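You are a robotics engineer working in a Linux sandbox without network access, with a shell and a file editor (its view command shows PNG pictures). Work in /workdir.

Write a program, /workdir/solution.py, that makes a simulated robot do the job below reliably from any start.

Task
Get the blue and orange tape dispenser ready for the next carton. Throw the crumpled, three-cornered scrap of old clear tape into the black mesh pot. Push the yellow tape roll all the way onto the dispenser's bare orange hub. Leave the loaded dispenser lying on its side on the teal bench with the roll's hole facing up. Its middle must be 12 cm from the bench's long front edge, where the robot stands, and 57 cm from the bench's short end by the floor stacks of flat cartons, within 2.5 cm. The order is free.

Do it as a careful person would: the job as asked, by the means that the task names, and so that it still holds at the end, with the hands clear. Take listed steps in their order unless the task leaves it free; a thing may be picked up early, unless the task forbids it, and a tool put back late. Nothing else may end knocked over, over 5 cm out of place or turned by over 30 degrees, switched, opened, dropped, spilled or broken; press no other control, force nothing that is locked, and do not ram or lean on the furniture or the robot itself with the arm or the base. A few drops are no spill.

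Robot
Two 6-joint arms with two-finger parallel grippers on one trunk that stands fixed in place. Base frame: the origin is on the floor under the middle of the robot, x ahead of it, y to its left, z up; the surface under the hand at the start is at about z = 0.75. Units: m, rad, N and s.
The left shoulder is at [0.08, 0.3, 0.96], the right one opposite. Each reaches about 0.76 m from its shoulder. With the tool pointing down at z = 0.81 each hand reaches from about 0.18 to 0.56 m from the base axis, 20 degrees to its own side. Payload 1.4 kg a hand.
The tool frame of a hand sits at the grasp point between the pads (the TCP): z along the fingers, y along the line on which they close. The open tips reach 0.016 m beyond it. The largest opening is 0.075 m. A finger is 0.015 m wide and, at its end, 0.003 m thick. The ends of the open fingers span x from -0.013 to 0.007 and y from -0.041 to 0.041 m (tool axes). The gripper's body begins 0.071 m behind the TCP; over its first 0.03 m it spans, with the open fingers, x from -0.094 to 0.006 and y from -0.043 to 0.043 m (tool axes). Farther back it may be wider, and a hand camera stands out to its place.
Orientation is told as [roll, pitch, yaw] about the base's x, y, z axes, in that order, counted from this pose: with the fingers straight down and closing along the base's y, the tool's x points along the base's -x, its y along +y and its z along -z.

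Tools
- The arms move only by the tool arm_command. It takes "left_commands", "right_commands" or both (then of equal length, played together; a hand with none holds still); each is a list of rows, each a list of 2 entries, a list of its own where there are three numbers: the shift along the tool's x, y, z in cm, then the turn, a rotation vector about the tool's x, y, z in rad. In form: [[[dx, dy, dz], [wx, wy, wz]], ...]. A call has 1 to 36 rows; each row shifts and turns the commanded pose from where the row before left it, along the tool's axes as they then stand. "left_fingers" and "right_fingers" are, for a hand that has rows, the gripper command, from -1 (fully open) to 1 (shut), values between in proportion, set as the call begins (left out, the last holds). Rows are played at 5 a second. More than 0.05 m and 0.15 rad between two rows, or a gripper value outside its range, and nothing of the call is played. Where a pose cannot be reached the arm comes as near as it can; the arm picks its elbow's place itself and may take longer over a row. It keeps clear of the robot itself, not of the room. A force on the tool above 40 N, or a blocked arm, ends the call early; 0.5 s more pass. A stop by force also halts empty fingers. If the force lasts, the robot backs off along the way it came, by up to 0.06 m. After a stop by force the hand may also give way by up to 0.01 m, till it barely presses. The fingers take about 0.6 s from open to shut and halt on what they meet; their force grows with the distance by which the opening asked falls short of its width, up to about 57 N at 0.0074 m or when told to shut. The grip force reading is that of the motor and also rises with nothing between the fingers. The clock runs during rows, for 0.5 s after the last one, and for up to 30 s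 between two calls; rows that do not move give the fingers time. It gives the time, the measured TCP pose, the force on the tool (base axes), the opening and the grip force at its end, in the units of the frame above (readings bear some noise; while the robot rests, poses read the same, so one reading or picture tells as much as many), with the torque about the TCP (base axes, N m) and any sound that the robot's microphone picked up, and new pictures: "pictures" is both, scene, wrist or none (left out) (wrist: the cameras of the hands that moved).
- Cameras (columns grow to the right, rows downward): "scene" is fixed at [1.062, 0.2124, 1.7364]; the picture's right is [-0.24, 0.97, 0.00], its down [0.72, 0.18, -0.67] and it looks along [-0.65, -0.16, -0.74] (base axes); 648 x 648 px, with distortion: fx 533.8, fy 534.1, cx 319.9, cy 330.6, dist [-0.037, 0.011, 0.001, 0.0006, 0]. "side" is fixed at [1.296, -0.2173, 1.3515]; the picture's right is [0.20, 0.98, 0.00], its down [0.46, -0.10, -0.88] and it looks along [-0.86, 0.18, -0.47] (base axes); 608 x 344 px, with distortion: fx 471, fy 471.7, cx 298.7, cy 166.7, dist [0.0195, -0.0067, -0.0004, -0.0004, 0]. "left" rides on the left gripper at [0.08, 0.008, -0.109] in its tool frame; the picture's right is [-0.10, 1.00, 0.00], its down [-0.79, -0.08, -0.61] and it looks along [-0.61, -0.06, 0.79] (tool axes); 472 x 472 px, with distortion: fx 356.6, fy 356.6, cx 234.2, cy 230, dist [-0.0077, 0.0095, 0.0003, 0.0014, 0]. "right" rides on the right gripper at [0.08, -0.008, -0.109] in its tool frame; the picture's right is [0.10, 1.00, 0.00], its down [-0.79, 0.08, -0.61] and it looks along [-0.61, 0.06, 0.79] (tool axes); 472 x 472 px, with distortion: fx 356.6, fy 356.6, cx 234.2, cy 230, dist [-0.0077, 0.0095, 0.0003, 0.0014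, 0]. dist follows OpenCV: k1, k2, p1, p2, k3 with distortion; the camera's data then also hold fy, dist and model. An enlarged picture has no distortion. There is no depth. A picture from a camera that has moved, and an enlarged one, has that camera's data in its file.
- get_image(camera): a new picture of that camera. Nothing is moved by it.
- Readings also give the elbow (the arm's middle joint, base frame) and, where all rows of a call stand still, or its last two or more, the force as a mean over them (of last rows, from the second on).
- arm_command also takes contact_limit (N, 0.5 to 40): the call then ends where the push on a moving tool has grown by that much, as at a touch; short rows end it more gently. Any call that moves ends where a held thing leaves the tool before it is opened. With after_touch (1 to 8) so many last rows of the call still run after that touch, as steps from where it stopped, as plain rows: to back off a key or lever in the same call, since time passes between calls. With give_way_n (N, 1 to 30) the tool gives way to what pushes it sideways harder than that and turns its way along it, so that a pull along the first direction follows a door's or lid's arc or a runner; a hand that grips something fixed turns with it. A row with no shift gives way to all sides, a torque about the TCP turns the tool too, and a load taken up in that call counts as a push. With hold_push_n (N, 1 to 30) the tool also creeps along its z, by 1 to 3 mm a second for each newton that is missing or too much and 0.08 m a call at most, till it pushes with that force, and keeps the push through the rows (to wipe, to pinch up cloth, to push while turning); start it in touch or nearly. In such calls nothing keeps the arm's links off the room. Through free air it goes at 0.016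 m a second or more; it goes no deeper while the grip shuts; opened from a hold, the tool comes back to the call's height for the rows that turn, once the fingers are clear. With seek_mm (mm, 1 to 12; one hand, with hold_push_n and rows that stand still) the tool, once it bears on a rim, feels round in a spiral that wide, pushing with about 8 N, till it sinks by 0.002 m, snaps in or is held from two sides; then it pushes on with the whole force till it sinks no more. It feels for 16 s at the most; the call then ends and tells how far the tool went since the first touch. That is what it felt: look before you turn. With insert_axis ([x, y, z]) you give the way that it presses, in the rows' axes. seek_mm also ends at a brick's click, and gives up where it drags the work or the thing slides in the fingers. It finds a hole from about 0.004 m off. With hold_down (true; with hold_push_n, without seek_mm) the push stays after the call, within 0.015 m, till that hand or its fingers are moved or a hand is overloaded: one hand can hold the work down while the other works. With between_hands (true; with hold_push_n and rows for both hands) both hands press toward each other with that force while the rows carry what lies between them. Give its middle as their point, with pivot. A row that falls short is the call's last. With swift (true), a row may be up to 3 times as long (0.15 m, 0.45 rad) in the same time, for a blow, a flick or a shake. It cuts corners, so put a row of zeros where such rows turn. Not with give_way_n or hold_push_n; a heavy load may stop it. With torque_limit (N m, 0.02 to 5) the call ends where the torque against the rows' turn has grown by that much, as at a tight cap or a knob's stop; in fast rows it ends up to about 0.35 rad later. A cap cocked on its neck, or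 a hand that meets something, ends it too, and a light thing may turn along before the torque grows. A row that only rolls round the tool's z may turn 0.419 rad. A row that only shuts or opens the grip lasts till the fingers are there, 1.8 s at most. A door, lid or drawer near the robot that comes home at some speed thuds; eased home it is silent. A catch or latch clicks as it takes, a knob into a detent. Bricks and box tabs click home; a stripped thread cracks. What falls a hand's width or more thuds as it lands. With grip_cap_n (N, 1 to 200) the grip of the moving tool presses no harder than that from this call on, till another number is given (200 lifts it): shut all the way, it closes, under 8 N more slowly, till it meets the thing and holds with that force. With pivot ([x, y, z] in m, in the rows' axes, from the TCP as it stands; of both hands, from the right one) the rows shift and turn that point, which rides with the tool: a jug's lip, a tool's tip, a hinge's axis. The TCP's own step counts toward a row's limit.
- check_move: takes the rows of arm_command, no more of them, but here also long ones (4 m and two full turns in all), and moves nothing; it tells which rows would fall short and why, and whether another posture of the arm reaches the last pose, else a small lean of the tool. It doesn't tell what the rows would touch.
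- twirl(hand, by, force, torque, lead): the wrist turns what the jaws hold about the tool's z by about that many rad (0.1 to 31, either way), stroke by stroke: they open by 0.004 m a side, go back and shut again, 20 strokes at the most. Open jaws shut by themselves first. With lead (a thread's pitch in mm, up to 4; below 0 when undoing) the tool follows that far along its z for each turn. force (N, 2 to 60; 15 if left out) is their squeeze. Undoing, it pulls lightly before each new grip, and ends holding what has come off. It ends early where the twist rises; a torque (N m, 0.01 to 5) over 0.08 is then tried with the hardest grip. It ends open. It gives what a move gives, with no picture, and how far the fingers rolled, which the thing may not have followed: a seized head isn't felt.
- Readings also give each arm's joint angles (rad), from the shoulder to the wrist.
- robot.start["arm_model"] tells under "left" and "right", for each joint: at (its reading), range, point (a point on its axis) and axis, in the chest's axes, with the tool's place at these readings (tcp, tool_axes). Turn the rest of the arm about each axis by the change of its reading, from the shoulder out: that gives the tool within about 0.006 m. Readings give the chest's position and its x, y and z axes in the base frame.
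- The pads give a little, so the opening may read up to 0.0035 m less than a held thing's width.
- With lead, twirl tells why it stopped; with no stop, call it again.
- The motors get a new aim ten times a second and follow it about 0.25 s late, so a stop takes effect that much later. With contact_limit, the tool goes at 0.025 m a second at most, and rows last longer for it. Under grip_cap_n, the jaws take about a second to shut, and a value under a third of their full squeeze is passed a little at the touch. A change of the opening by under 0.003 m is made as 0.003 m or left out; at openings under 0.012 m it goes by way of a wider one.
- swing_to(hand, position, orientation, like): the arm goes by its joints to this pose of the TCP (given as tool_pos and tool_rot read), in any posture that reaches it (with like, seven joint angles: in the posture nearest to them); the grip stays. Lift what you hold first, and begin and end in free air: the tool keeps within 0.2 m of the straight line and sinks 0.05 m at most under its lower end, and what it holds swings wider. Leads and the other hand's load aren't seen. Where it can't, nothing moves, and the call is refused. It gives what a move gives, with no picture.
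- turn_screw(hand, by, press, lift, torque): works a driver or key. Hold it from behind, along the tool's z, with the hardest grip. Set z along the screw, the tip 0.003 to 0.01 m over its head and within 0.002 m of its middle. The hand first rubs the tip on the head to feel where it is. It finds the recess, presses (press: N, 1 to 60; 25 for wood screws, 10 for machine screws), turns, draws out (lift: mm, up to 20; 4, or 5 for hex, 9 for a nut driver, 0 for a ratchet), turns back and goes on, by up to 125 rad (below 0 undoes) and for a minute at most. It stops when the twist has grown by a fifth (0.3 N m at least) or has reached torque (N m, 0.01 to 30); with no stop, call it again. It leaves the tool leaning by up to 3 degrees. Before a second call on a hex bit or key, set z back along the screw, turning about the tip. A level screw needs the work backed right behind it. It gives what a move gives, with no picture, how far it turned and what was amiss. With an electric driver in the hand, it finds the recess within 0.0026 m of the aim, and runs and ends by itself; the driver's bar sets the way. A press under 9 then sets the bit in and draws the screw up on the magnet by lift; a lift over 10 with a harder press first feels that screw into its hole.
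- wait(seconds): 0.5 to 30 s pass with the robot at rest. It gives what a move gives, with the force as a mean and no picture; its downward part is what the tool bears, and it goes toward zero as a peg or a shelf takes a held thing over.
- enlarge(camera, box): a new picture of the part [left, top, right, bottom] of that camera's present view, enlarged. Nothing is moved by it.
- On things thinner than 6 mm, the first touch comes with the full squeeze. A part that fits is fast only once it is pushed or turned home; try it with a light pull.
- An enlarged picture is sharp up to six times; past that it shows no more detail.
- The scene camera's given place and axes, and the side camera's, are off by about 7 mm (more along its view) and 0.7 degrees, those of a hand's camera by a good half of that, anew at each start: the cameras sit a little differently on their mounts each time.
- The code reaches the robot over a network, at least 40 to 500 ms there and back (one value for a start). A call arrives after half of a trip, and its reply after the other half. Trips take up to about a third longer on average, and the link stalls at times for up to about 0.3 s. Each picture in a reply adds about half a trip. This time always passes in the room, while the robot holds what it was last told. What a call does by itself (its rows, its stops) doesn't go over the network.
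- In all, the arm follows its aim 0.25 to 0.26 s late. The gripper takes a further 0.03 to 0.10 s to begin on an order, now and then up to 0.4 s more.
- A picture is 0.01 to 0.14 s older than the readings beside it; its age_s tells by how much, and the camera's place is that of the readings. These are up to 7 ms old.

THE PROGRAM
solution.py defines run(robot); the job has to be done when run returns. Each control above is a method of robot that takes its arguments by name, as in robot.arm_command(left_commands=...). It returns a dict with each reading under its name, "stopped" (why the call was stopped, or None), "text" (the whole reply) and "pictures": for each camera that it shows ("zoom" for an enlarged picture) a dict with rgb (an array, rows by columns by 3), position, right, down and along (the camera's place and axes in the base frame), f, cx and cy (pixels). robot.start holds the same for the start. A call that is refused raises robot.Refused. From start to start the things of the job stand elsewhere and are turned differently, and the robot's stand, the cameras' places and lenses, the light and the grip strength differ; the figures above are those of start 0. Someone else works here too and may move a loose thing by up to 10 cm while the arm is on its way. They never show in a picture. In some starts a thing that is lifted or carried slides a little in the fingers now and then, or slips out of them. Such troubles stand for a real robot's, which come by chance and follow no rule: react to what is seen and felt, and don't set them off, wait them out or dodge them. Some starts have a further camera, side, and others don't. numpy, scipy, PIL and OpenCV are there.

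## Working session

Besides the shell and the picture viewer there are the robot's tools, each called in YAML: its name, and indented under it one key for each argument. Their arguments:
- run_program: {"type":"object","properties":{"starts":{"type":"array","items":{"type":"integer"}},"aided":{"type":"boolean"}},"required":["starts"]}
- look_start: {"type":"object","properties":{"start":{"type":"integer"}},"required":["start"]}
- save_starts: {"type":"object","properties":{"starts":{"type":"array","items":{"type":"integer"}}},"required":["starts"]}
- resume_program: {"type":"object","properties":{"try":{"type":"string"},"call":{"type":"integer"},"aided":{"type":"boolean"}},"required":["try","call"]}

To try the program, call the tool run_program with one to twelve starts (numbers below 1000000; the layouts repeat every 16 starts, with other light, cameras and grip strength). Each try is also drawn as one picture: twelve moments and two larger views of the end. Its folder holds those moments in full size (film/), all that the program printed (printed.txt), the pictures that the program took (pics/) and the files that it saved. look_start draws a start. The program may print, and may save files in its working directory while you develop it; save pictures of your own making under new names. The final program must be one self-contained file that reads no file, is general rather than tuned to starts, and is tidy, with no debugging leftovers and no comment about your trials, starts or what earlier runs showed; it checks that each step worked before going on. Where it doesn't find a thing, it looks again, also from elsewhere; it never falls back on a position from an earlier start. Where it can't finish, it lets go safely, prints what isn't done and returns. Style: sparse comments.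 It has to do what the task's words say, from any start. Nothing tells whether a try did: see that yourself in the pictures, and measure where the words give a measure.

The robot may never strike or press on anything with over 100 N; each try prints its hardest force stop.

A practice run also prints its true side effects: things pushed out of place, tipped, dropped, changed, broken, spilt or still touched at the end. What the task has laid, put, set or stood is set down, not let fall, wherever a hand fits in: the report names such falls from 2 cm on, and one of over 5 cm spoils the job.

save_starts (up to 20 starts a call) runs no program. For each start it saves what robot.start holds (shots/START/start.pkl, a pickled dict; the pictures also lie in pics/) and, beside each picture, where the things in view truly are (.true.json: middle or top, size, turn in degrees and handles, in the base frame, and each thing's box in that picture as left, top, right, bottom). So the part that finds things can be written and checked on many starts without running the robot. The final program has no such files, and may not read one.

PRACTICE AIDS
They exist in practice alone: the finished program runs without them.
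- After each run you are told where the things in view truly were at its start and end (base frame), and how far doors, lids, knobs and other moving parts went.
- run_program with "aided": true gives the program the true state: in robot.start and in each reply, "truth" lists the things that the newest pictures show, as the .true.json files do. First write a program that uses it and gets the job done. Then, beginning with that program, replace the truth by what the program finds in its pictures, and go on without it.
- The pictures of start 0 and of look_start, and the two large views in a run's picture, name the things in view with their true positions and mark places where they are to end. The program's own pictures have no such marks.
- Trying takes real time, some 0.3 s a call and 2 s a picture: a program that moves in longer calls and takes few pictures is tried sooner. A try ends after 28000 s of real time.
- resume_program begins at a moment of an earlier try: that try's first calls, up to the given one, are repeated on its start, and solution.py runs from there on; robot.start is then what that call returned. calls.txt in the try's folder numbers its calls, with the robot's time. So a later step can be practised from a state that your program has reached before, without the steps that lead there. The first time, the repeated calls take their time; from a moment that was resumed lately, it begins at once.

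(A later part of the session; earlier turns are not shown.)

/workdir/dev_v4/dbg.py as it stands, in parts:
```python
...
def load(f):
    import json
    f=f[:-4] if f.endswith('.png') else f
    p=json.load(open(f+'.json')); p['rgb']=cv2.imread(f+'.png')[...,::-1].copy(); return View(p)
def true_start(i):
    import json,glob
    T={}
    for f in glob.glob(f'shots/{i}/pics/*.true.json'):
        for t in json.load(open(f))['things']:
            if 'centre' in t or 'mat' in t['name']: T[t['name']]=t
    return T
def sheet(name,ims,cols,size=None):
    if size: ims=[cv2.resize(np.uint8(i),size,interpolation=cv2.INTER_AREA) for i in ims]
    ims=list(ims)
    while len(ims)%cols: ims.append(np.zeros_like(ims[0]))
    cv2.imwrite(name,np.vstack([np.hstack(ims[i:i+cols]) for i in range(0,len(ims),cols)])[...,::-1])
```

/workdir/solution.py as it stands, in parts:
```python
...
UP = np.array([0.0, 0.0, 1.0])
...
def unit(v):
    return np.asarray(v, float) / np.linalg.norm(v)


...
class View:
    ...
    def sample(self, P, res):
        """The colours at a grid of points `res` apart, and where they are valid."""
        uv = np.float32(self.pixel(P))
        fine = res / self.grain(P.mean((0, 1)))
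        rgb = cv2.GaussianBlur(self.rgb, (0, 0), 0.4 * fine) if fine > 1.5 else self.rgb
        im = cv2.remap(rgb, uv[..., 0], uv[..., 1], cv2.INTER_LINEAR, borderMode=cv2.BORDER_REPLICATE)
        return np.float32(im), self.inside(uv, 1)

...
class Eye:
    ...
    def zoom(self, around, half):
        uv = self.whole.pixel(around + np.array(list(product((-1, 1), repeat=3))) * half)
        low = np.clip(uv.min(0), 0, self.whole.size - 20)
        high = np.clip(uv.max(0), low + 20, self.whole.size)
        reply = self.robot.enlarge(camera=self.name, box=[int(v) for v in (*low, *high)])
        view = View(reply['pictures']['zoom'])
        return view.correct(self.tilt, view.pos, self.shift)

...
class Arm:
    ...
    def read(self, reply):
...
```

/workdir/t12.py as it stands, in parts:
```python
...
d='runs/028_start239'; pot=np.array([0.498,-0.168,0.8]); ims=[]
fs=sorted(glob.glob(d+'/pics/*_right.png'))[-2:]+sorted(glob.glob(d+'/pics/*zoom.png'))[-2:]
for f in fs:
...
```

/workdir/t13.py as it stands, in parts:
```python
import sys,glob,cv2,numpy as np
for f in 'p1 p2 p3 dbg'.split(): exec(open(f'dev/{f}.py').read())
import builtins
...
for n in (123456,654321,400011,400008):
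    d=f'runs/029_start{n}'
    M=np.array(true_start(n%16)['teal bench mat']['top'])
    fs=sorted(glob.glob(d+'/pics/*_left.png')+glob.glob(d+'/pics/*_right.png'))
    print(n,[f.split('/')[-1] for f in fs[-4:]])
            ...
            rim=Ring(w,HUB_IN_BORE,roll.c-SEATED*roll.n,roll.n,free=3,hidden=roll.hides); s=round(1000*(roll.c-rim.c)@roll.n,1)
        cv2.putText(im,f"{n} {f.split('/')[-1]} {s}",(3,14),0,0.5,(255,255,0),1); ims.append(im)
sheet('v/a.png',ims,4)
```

View /workdir/v/a.png

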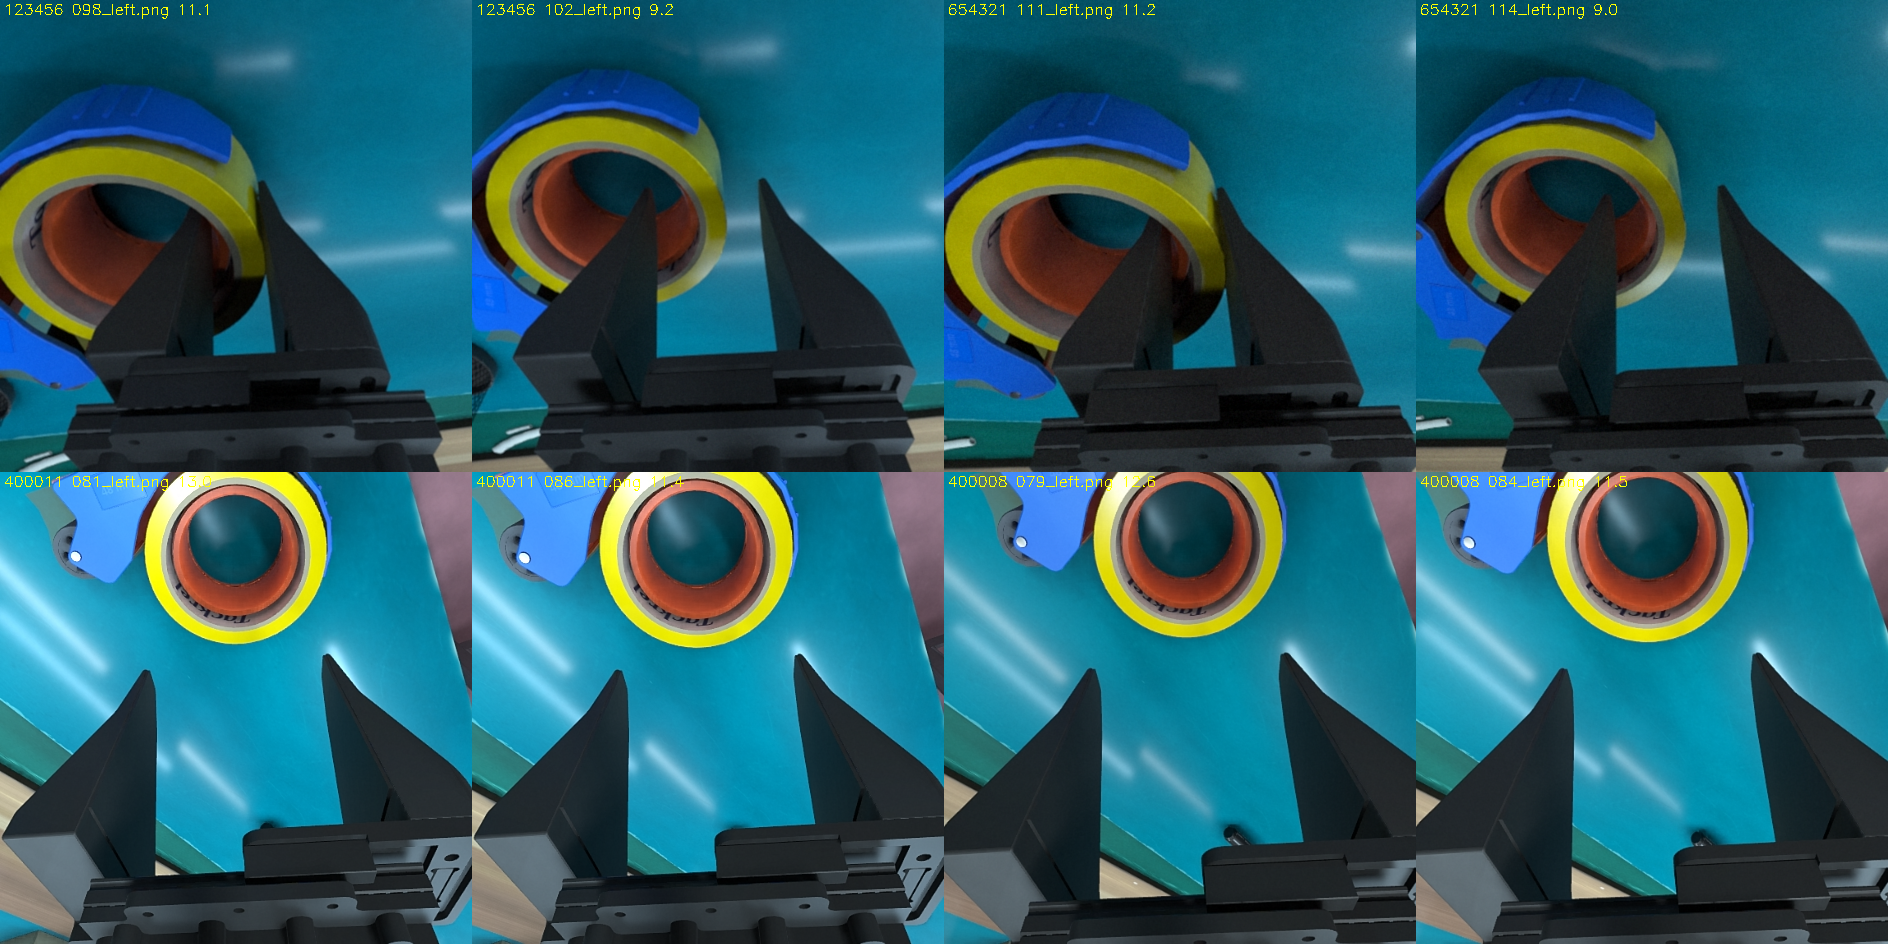

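View /workdir/runs/029_start654321/film.png

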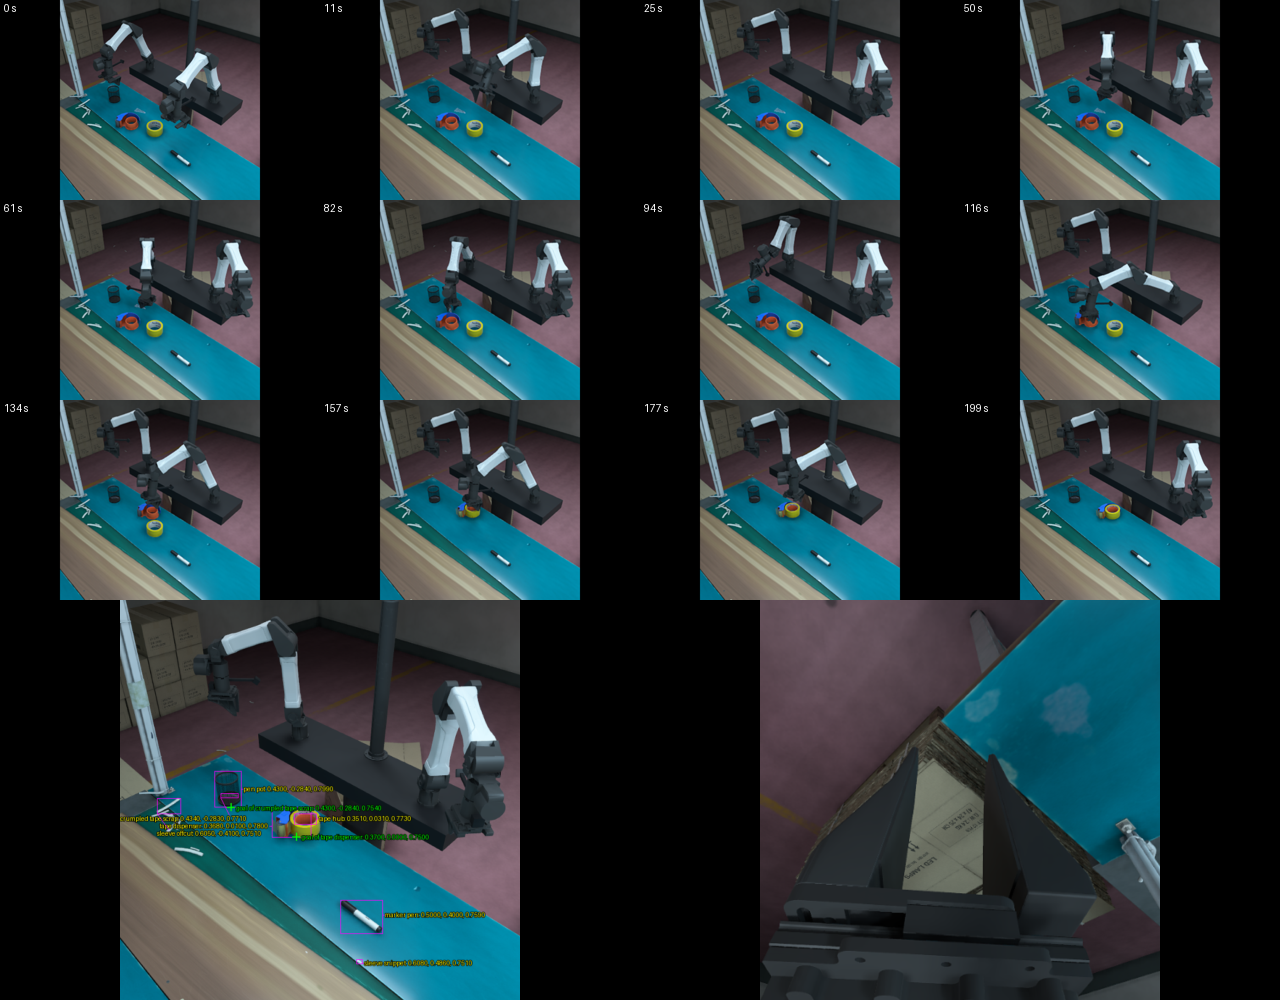

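```bash
cd /workdir && cat > t14.py <<'EOF'
import sys,glob,cv2,numpy as np
for f in 'p1 p2 p3 dbg'.split(): exec(open(f'dev/{f}.py').read())
import builtins
print=builtins.print
ims=[]
for n in (400010,800011,31415):
    d=f'runs/029_start{n}'
    T=true_start(n%16); p=T['pen pot']
    pot=np.array(p.get('middle',p.get('top')),float); pot[2]=0.8
    fs=sorted(glob.glob(d+'/pics/*_right.png'))[-2:]+sorted(glob.glob(d+'/pics/*zoom.png'))[-2:]
    print(n,pot,[f.split('/')[-1] for f in fs])
    for f in fs:
        v=load(f); dd=unit(pot-v.pos); r=unit(np.cross(dd,UP)); u=np.cross(dd,r)
        s=np.linspace(-0.1,0.1,380); P=pot+s[None,:,None]*r+s[:,None,None]*u
        im=np.uint8(255*(v.sample(P,0.0005)[0]/255)**0.7).copy()
        cv2.putText(im,f"{n} {f.split('/')[-1]}",(3,14),0,0.5,(255,255,0),1); ims.append(im)
sheet('v/a.png',ims,4)
EOF
python t14.py; cmp solution.py runs/029_start654321/solution.py && cmp solution.py runs/028_start246/solution.py && echo same; grep -nE "open\(|pickle|truth|imwrite|np\.save|import " solution.py; grep -nE "#" solution.py | head -40
```

```text
same
2:from collections import Counter, namedtuple
3:from contextlib import contextmanager
4:from copy import copy
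5:from functools import cache
6:from itertools import product
8:import cv2
9:import numpy as np
10:from scipy import ndimage as ndi, optimize
11:from scipy.spatial.transform import Rotation
19:BEAM = np.array([0.17, 0.86])    # front and top of the beam that carries the arms
22:END_MARGIN = 0.01    # the bench ends between the last teal and the edge of the steel plate that stands out past it
24:# Circles of a round thing: radius, height over its top, channel, +1 if brighter inside, which arc shows.
31:SEATED = 0.0113    # of the roll's top over the hub's, once it has snapped home
34:# The scrap's outline, its point along x.
38:# The dispenser in its own axes, from the top of the hub: blue tops, bare places beside them, footprint discs.
51:# A fingertip's outline as the hand's camera sees it, in the tool's axes, from its inner face.
54:# A pinch on a ring's wall: its mean radius, the opening before, how deep the tips go, the weight borne.
78:# Geometry
171:# Seeing
532:# Moving
537:    PLAY = np.array([3.0, 11.0, 7.0, 5.5, 4.0, 4.0]) * 1e-3     # rad lost to friction
538:    GIVE = 1 / np.array([80.0, 80.0, 80.0, 10.0, 10.0, 10.0])   # rad per N m
551:        self.offset = np.zeros(6)         # of the joints from their readings
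552:        self.lag = np.zeros(6)            # by how much the joints trail their command
553:        self.load = (0.0, np.zeros(3))    # the weight borne, and where in the tool's axes
554:        self.mount = np.zeros(3)          # of the camera from its given place
556:        self.adrift = False               # whether the commanded pose is known only roughly
558:        self.shunned = []                 # poses at which a step went wrong
762:# The job
820:        self.rest = None    # where the thing in hand is to be put down if a step fails
822:    # Looking
995:    # Taking and letting go
1071:    # The scrap
1108:        # A lean that lifts the fingers' edge on the scrap's wide side spoils the grip.
1160:    # The dispenser
1202:        # The frame swings freely round the hub, so its heavy side is carried lowest.
1211:    # The roll
1288:        # The fingertips stay over the hub's rim, as one could wedge between hub and roll.
1365:    # The wholeTraceback (most recent call last):
  File "/workdir/t14.py", line 9, in <module>
    pot=np.array(p.get('middle',p.get('top')),float); pot[2]=0.8
                                                      ~~~^^^
IndexError: too many indices for array: array is 0-dimensional, but 1 were indexed
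```

View /workdir/v/a.png

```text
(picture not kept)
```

View /workdir/runs/028_start246/film.png

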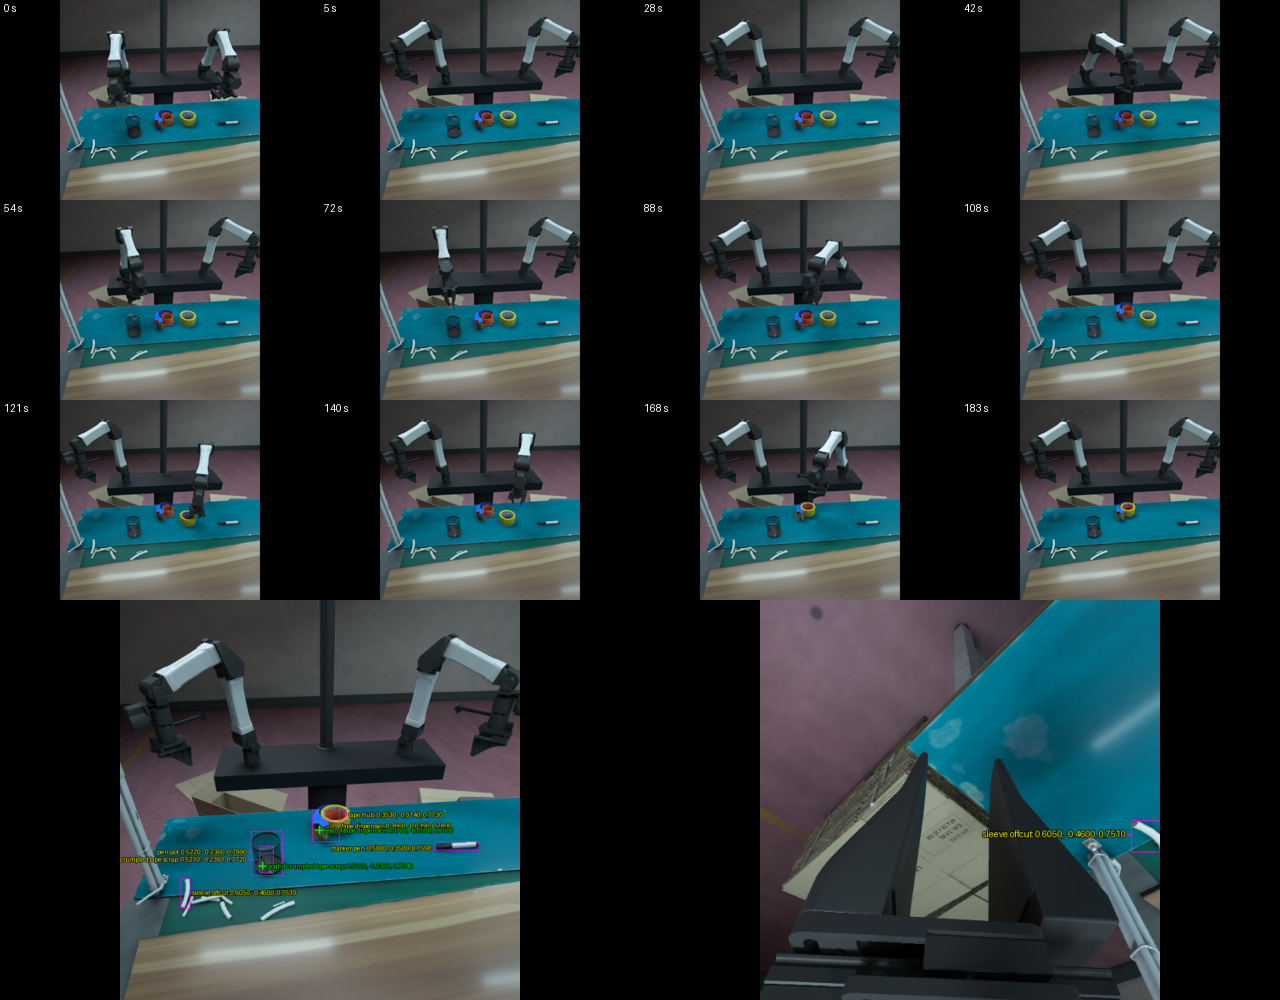

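```bash
cd /workdir && python - <<'EOF'
s=open('t14.py').read()
s=s.replace("pot=np.array(p.get('middle',p.get('top')),float); pot[2]=0.8","print(p); pot=np.array(next(v for v in p.values() if isinstance(v,list) and len(v)==3),float); pot[2]=0.8")
open('t14.py','w').write(s)
EOF
python t14.py
```

```text
{'name': 'pen pot', 'centre': [0.48, -0.238, 0.799], 'size': [0.08, 0.08, 0.098], 'yaw': -96.0, 'tilt': 0, 'foot_top_z': [0.75, 0.848]}
400010 [ 0.48  -0.238  0.8  ] ['039_right.png', '044_right.png', '090_zoom.png', '091_zoom.png']
{'name': 'pen pot', 'centre': [0.461, -0.241, 0.799], 'size': [0.08, 0.08, 0.098], 'yaw': 83.0, 'tilt': 0, 'foot_top_z': [0.75, 0.848]}
800011 [ 0.461 -0.241  0.8  ] ['039_right.png', '044_right.png', '090_zoom.png', '091_zoom.png']
{'name': 'pen pot', 'centre': [0.51, -0.286, 0.799], 'size': [0.08, 0.08, 0.098], 'yaw': -6.0, 'tilt': 0, 'foot_top_z': [0.75, 0.848]}
31415 [ 0.51  -0.286  0.8  ] ['041_right.png', '046_right.png', '092_zoom.png', '093_zoom.png']
```

View /workdir/v/a.png

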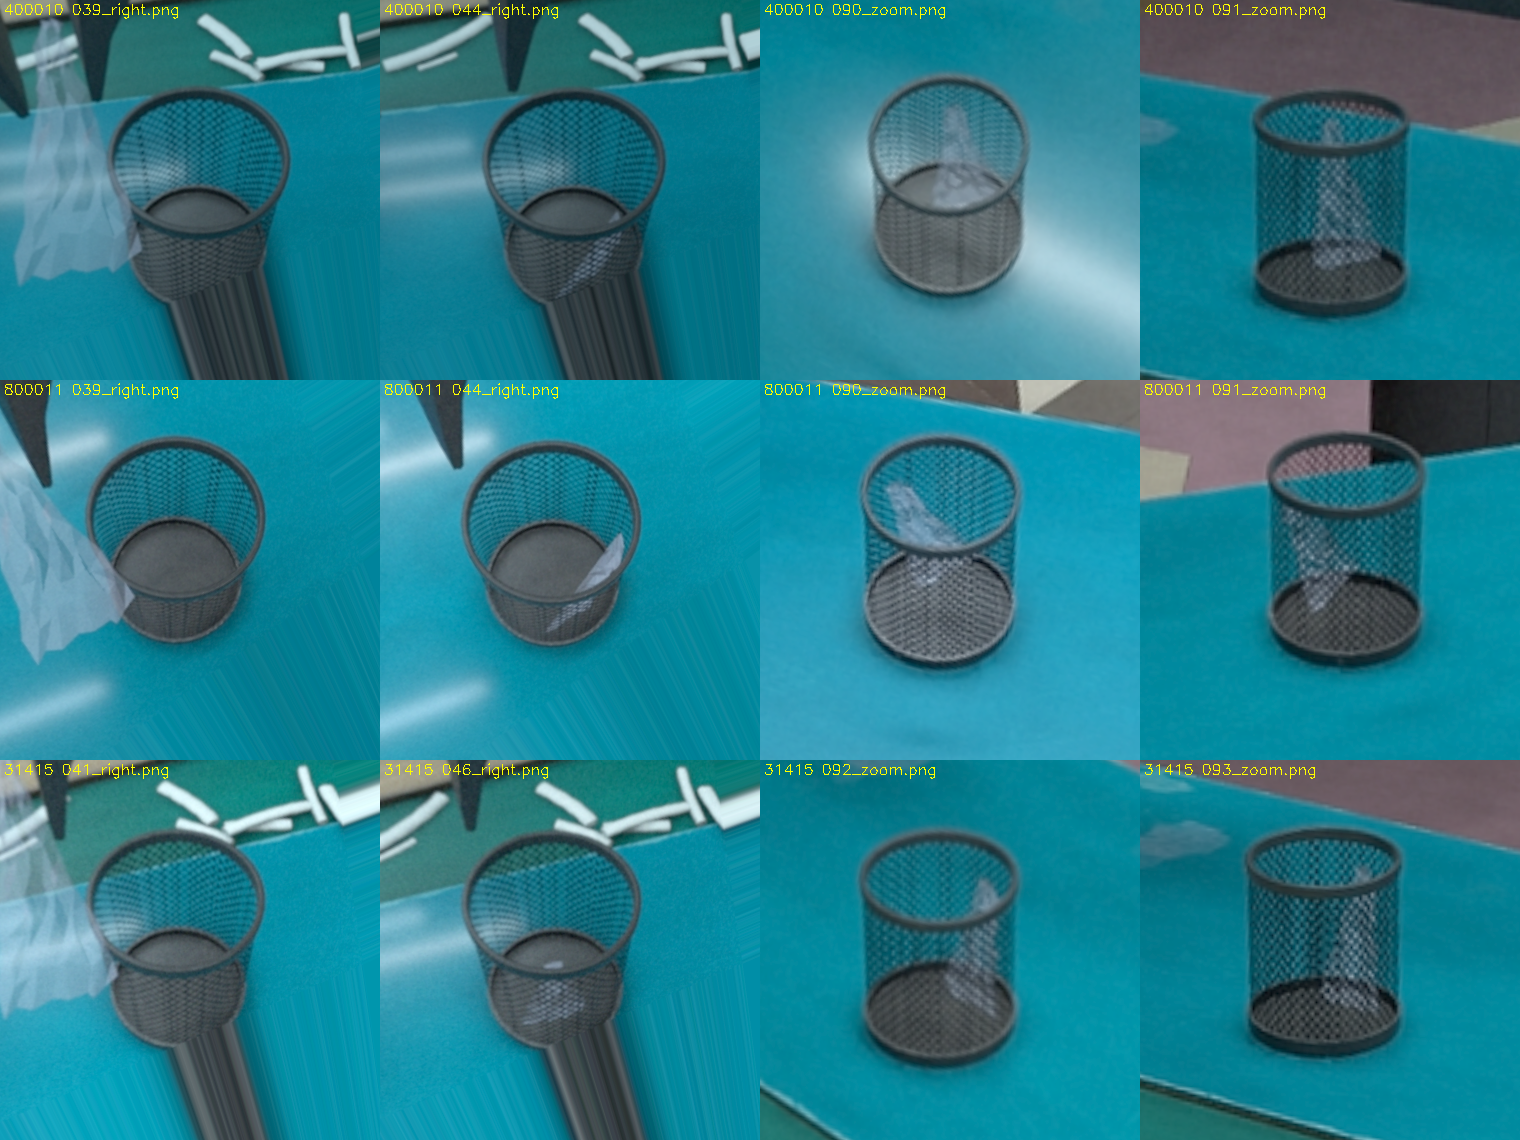

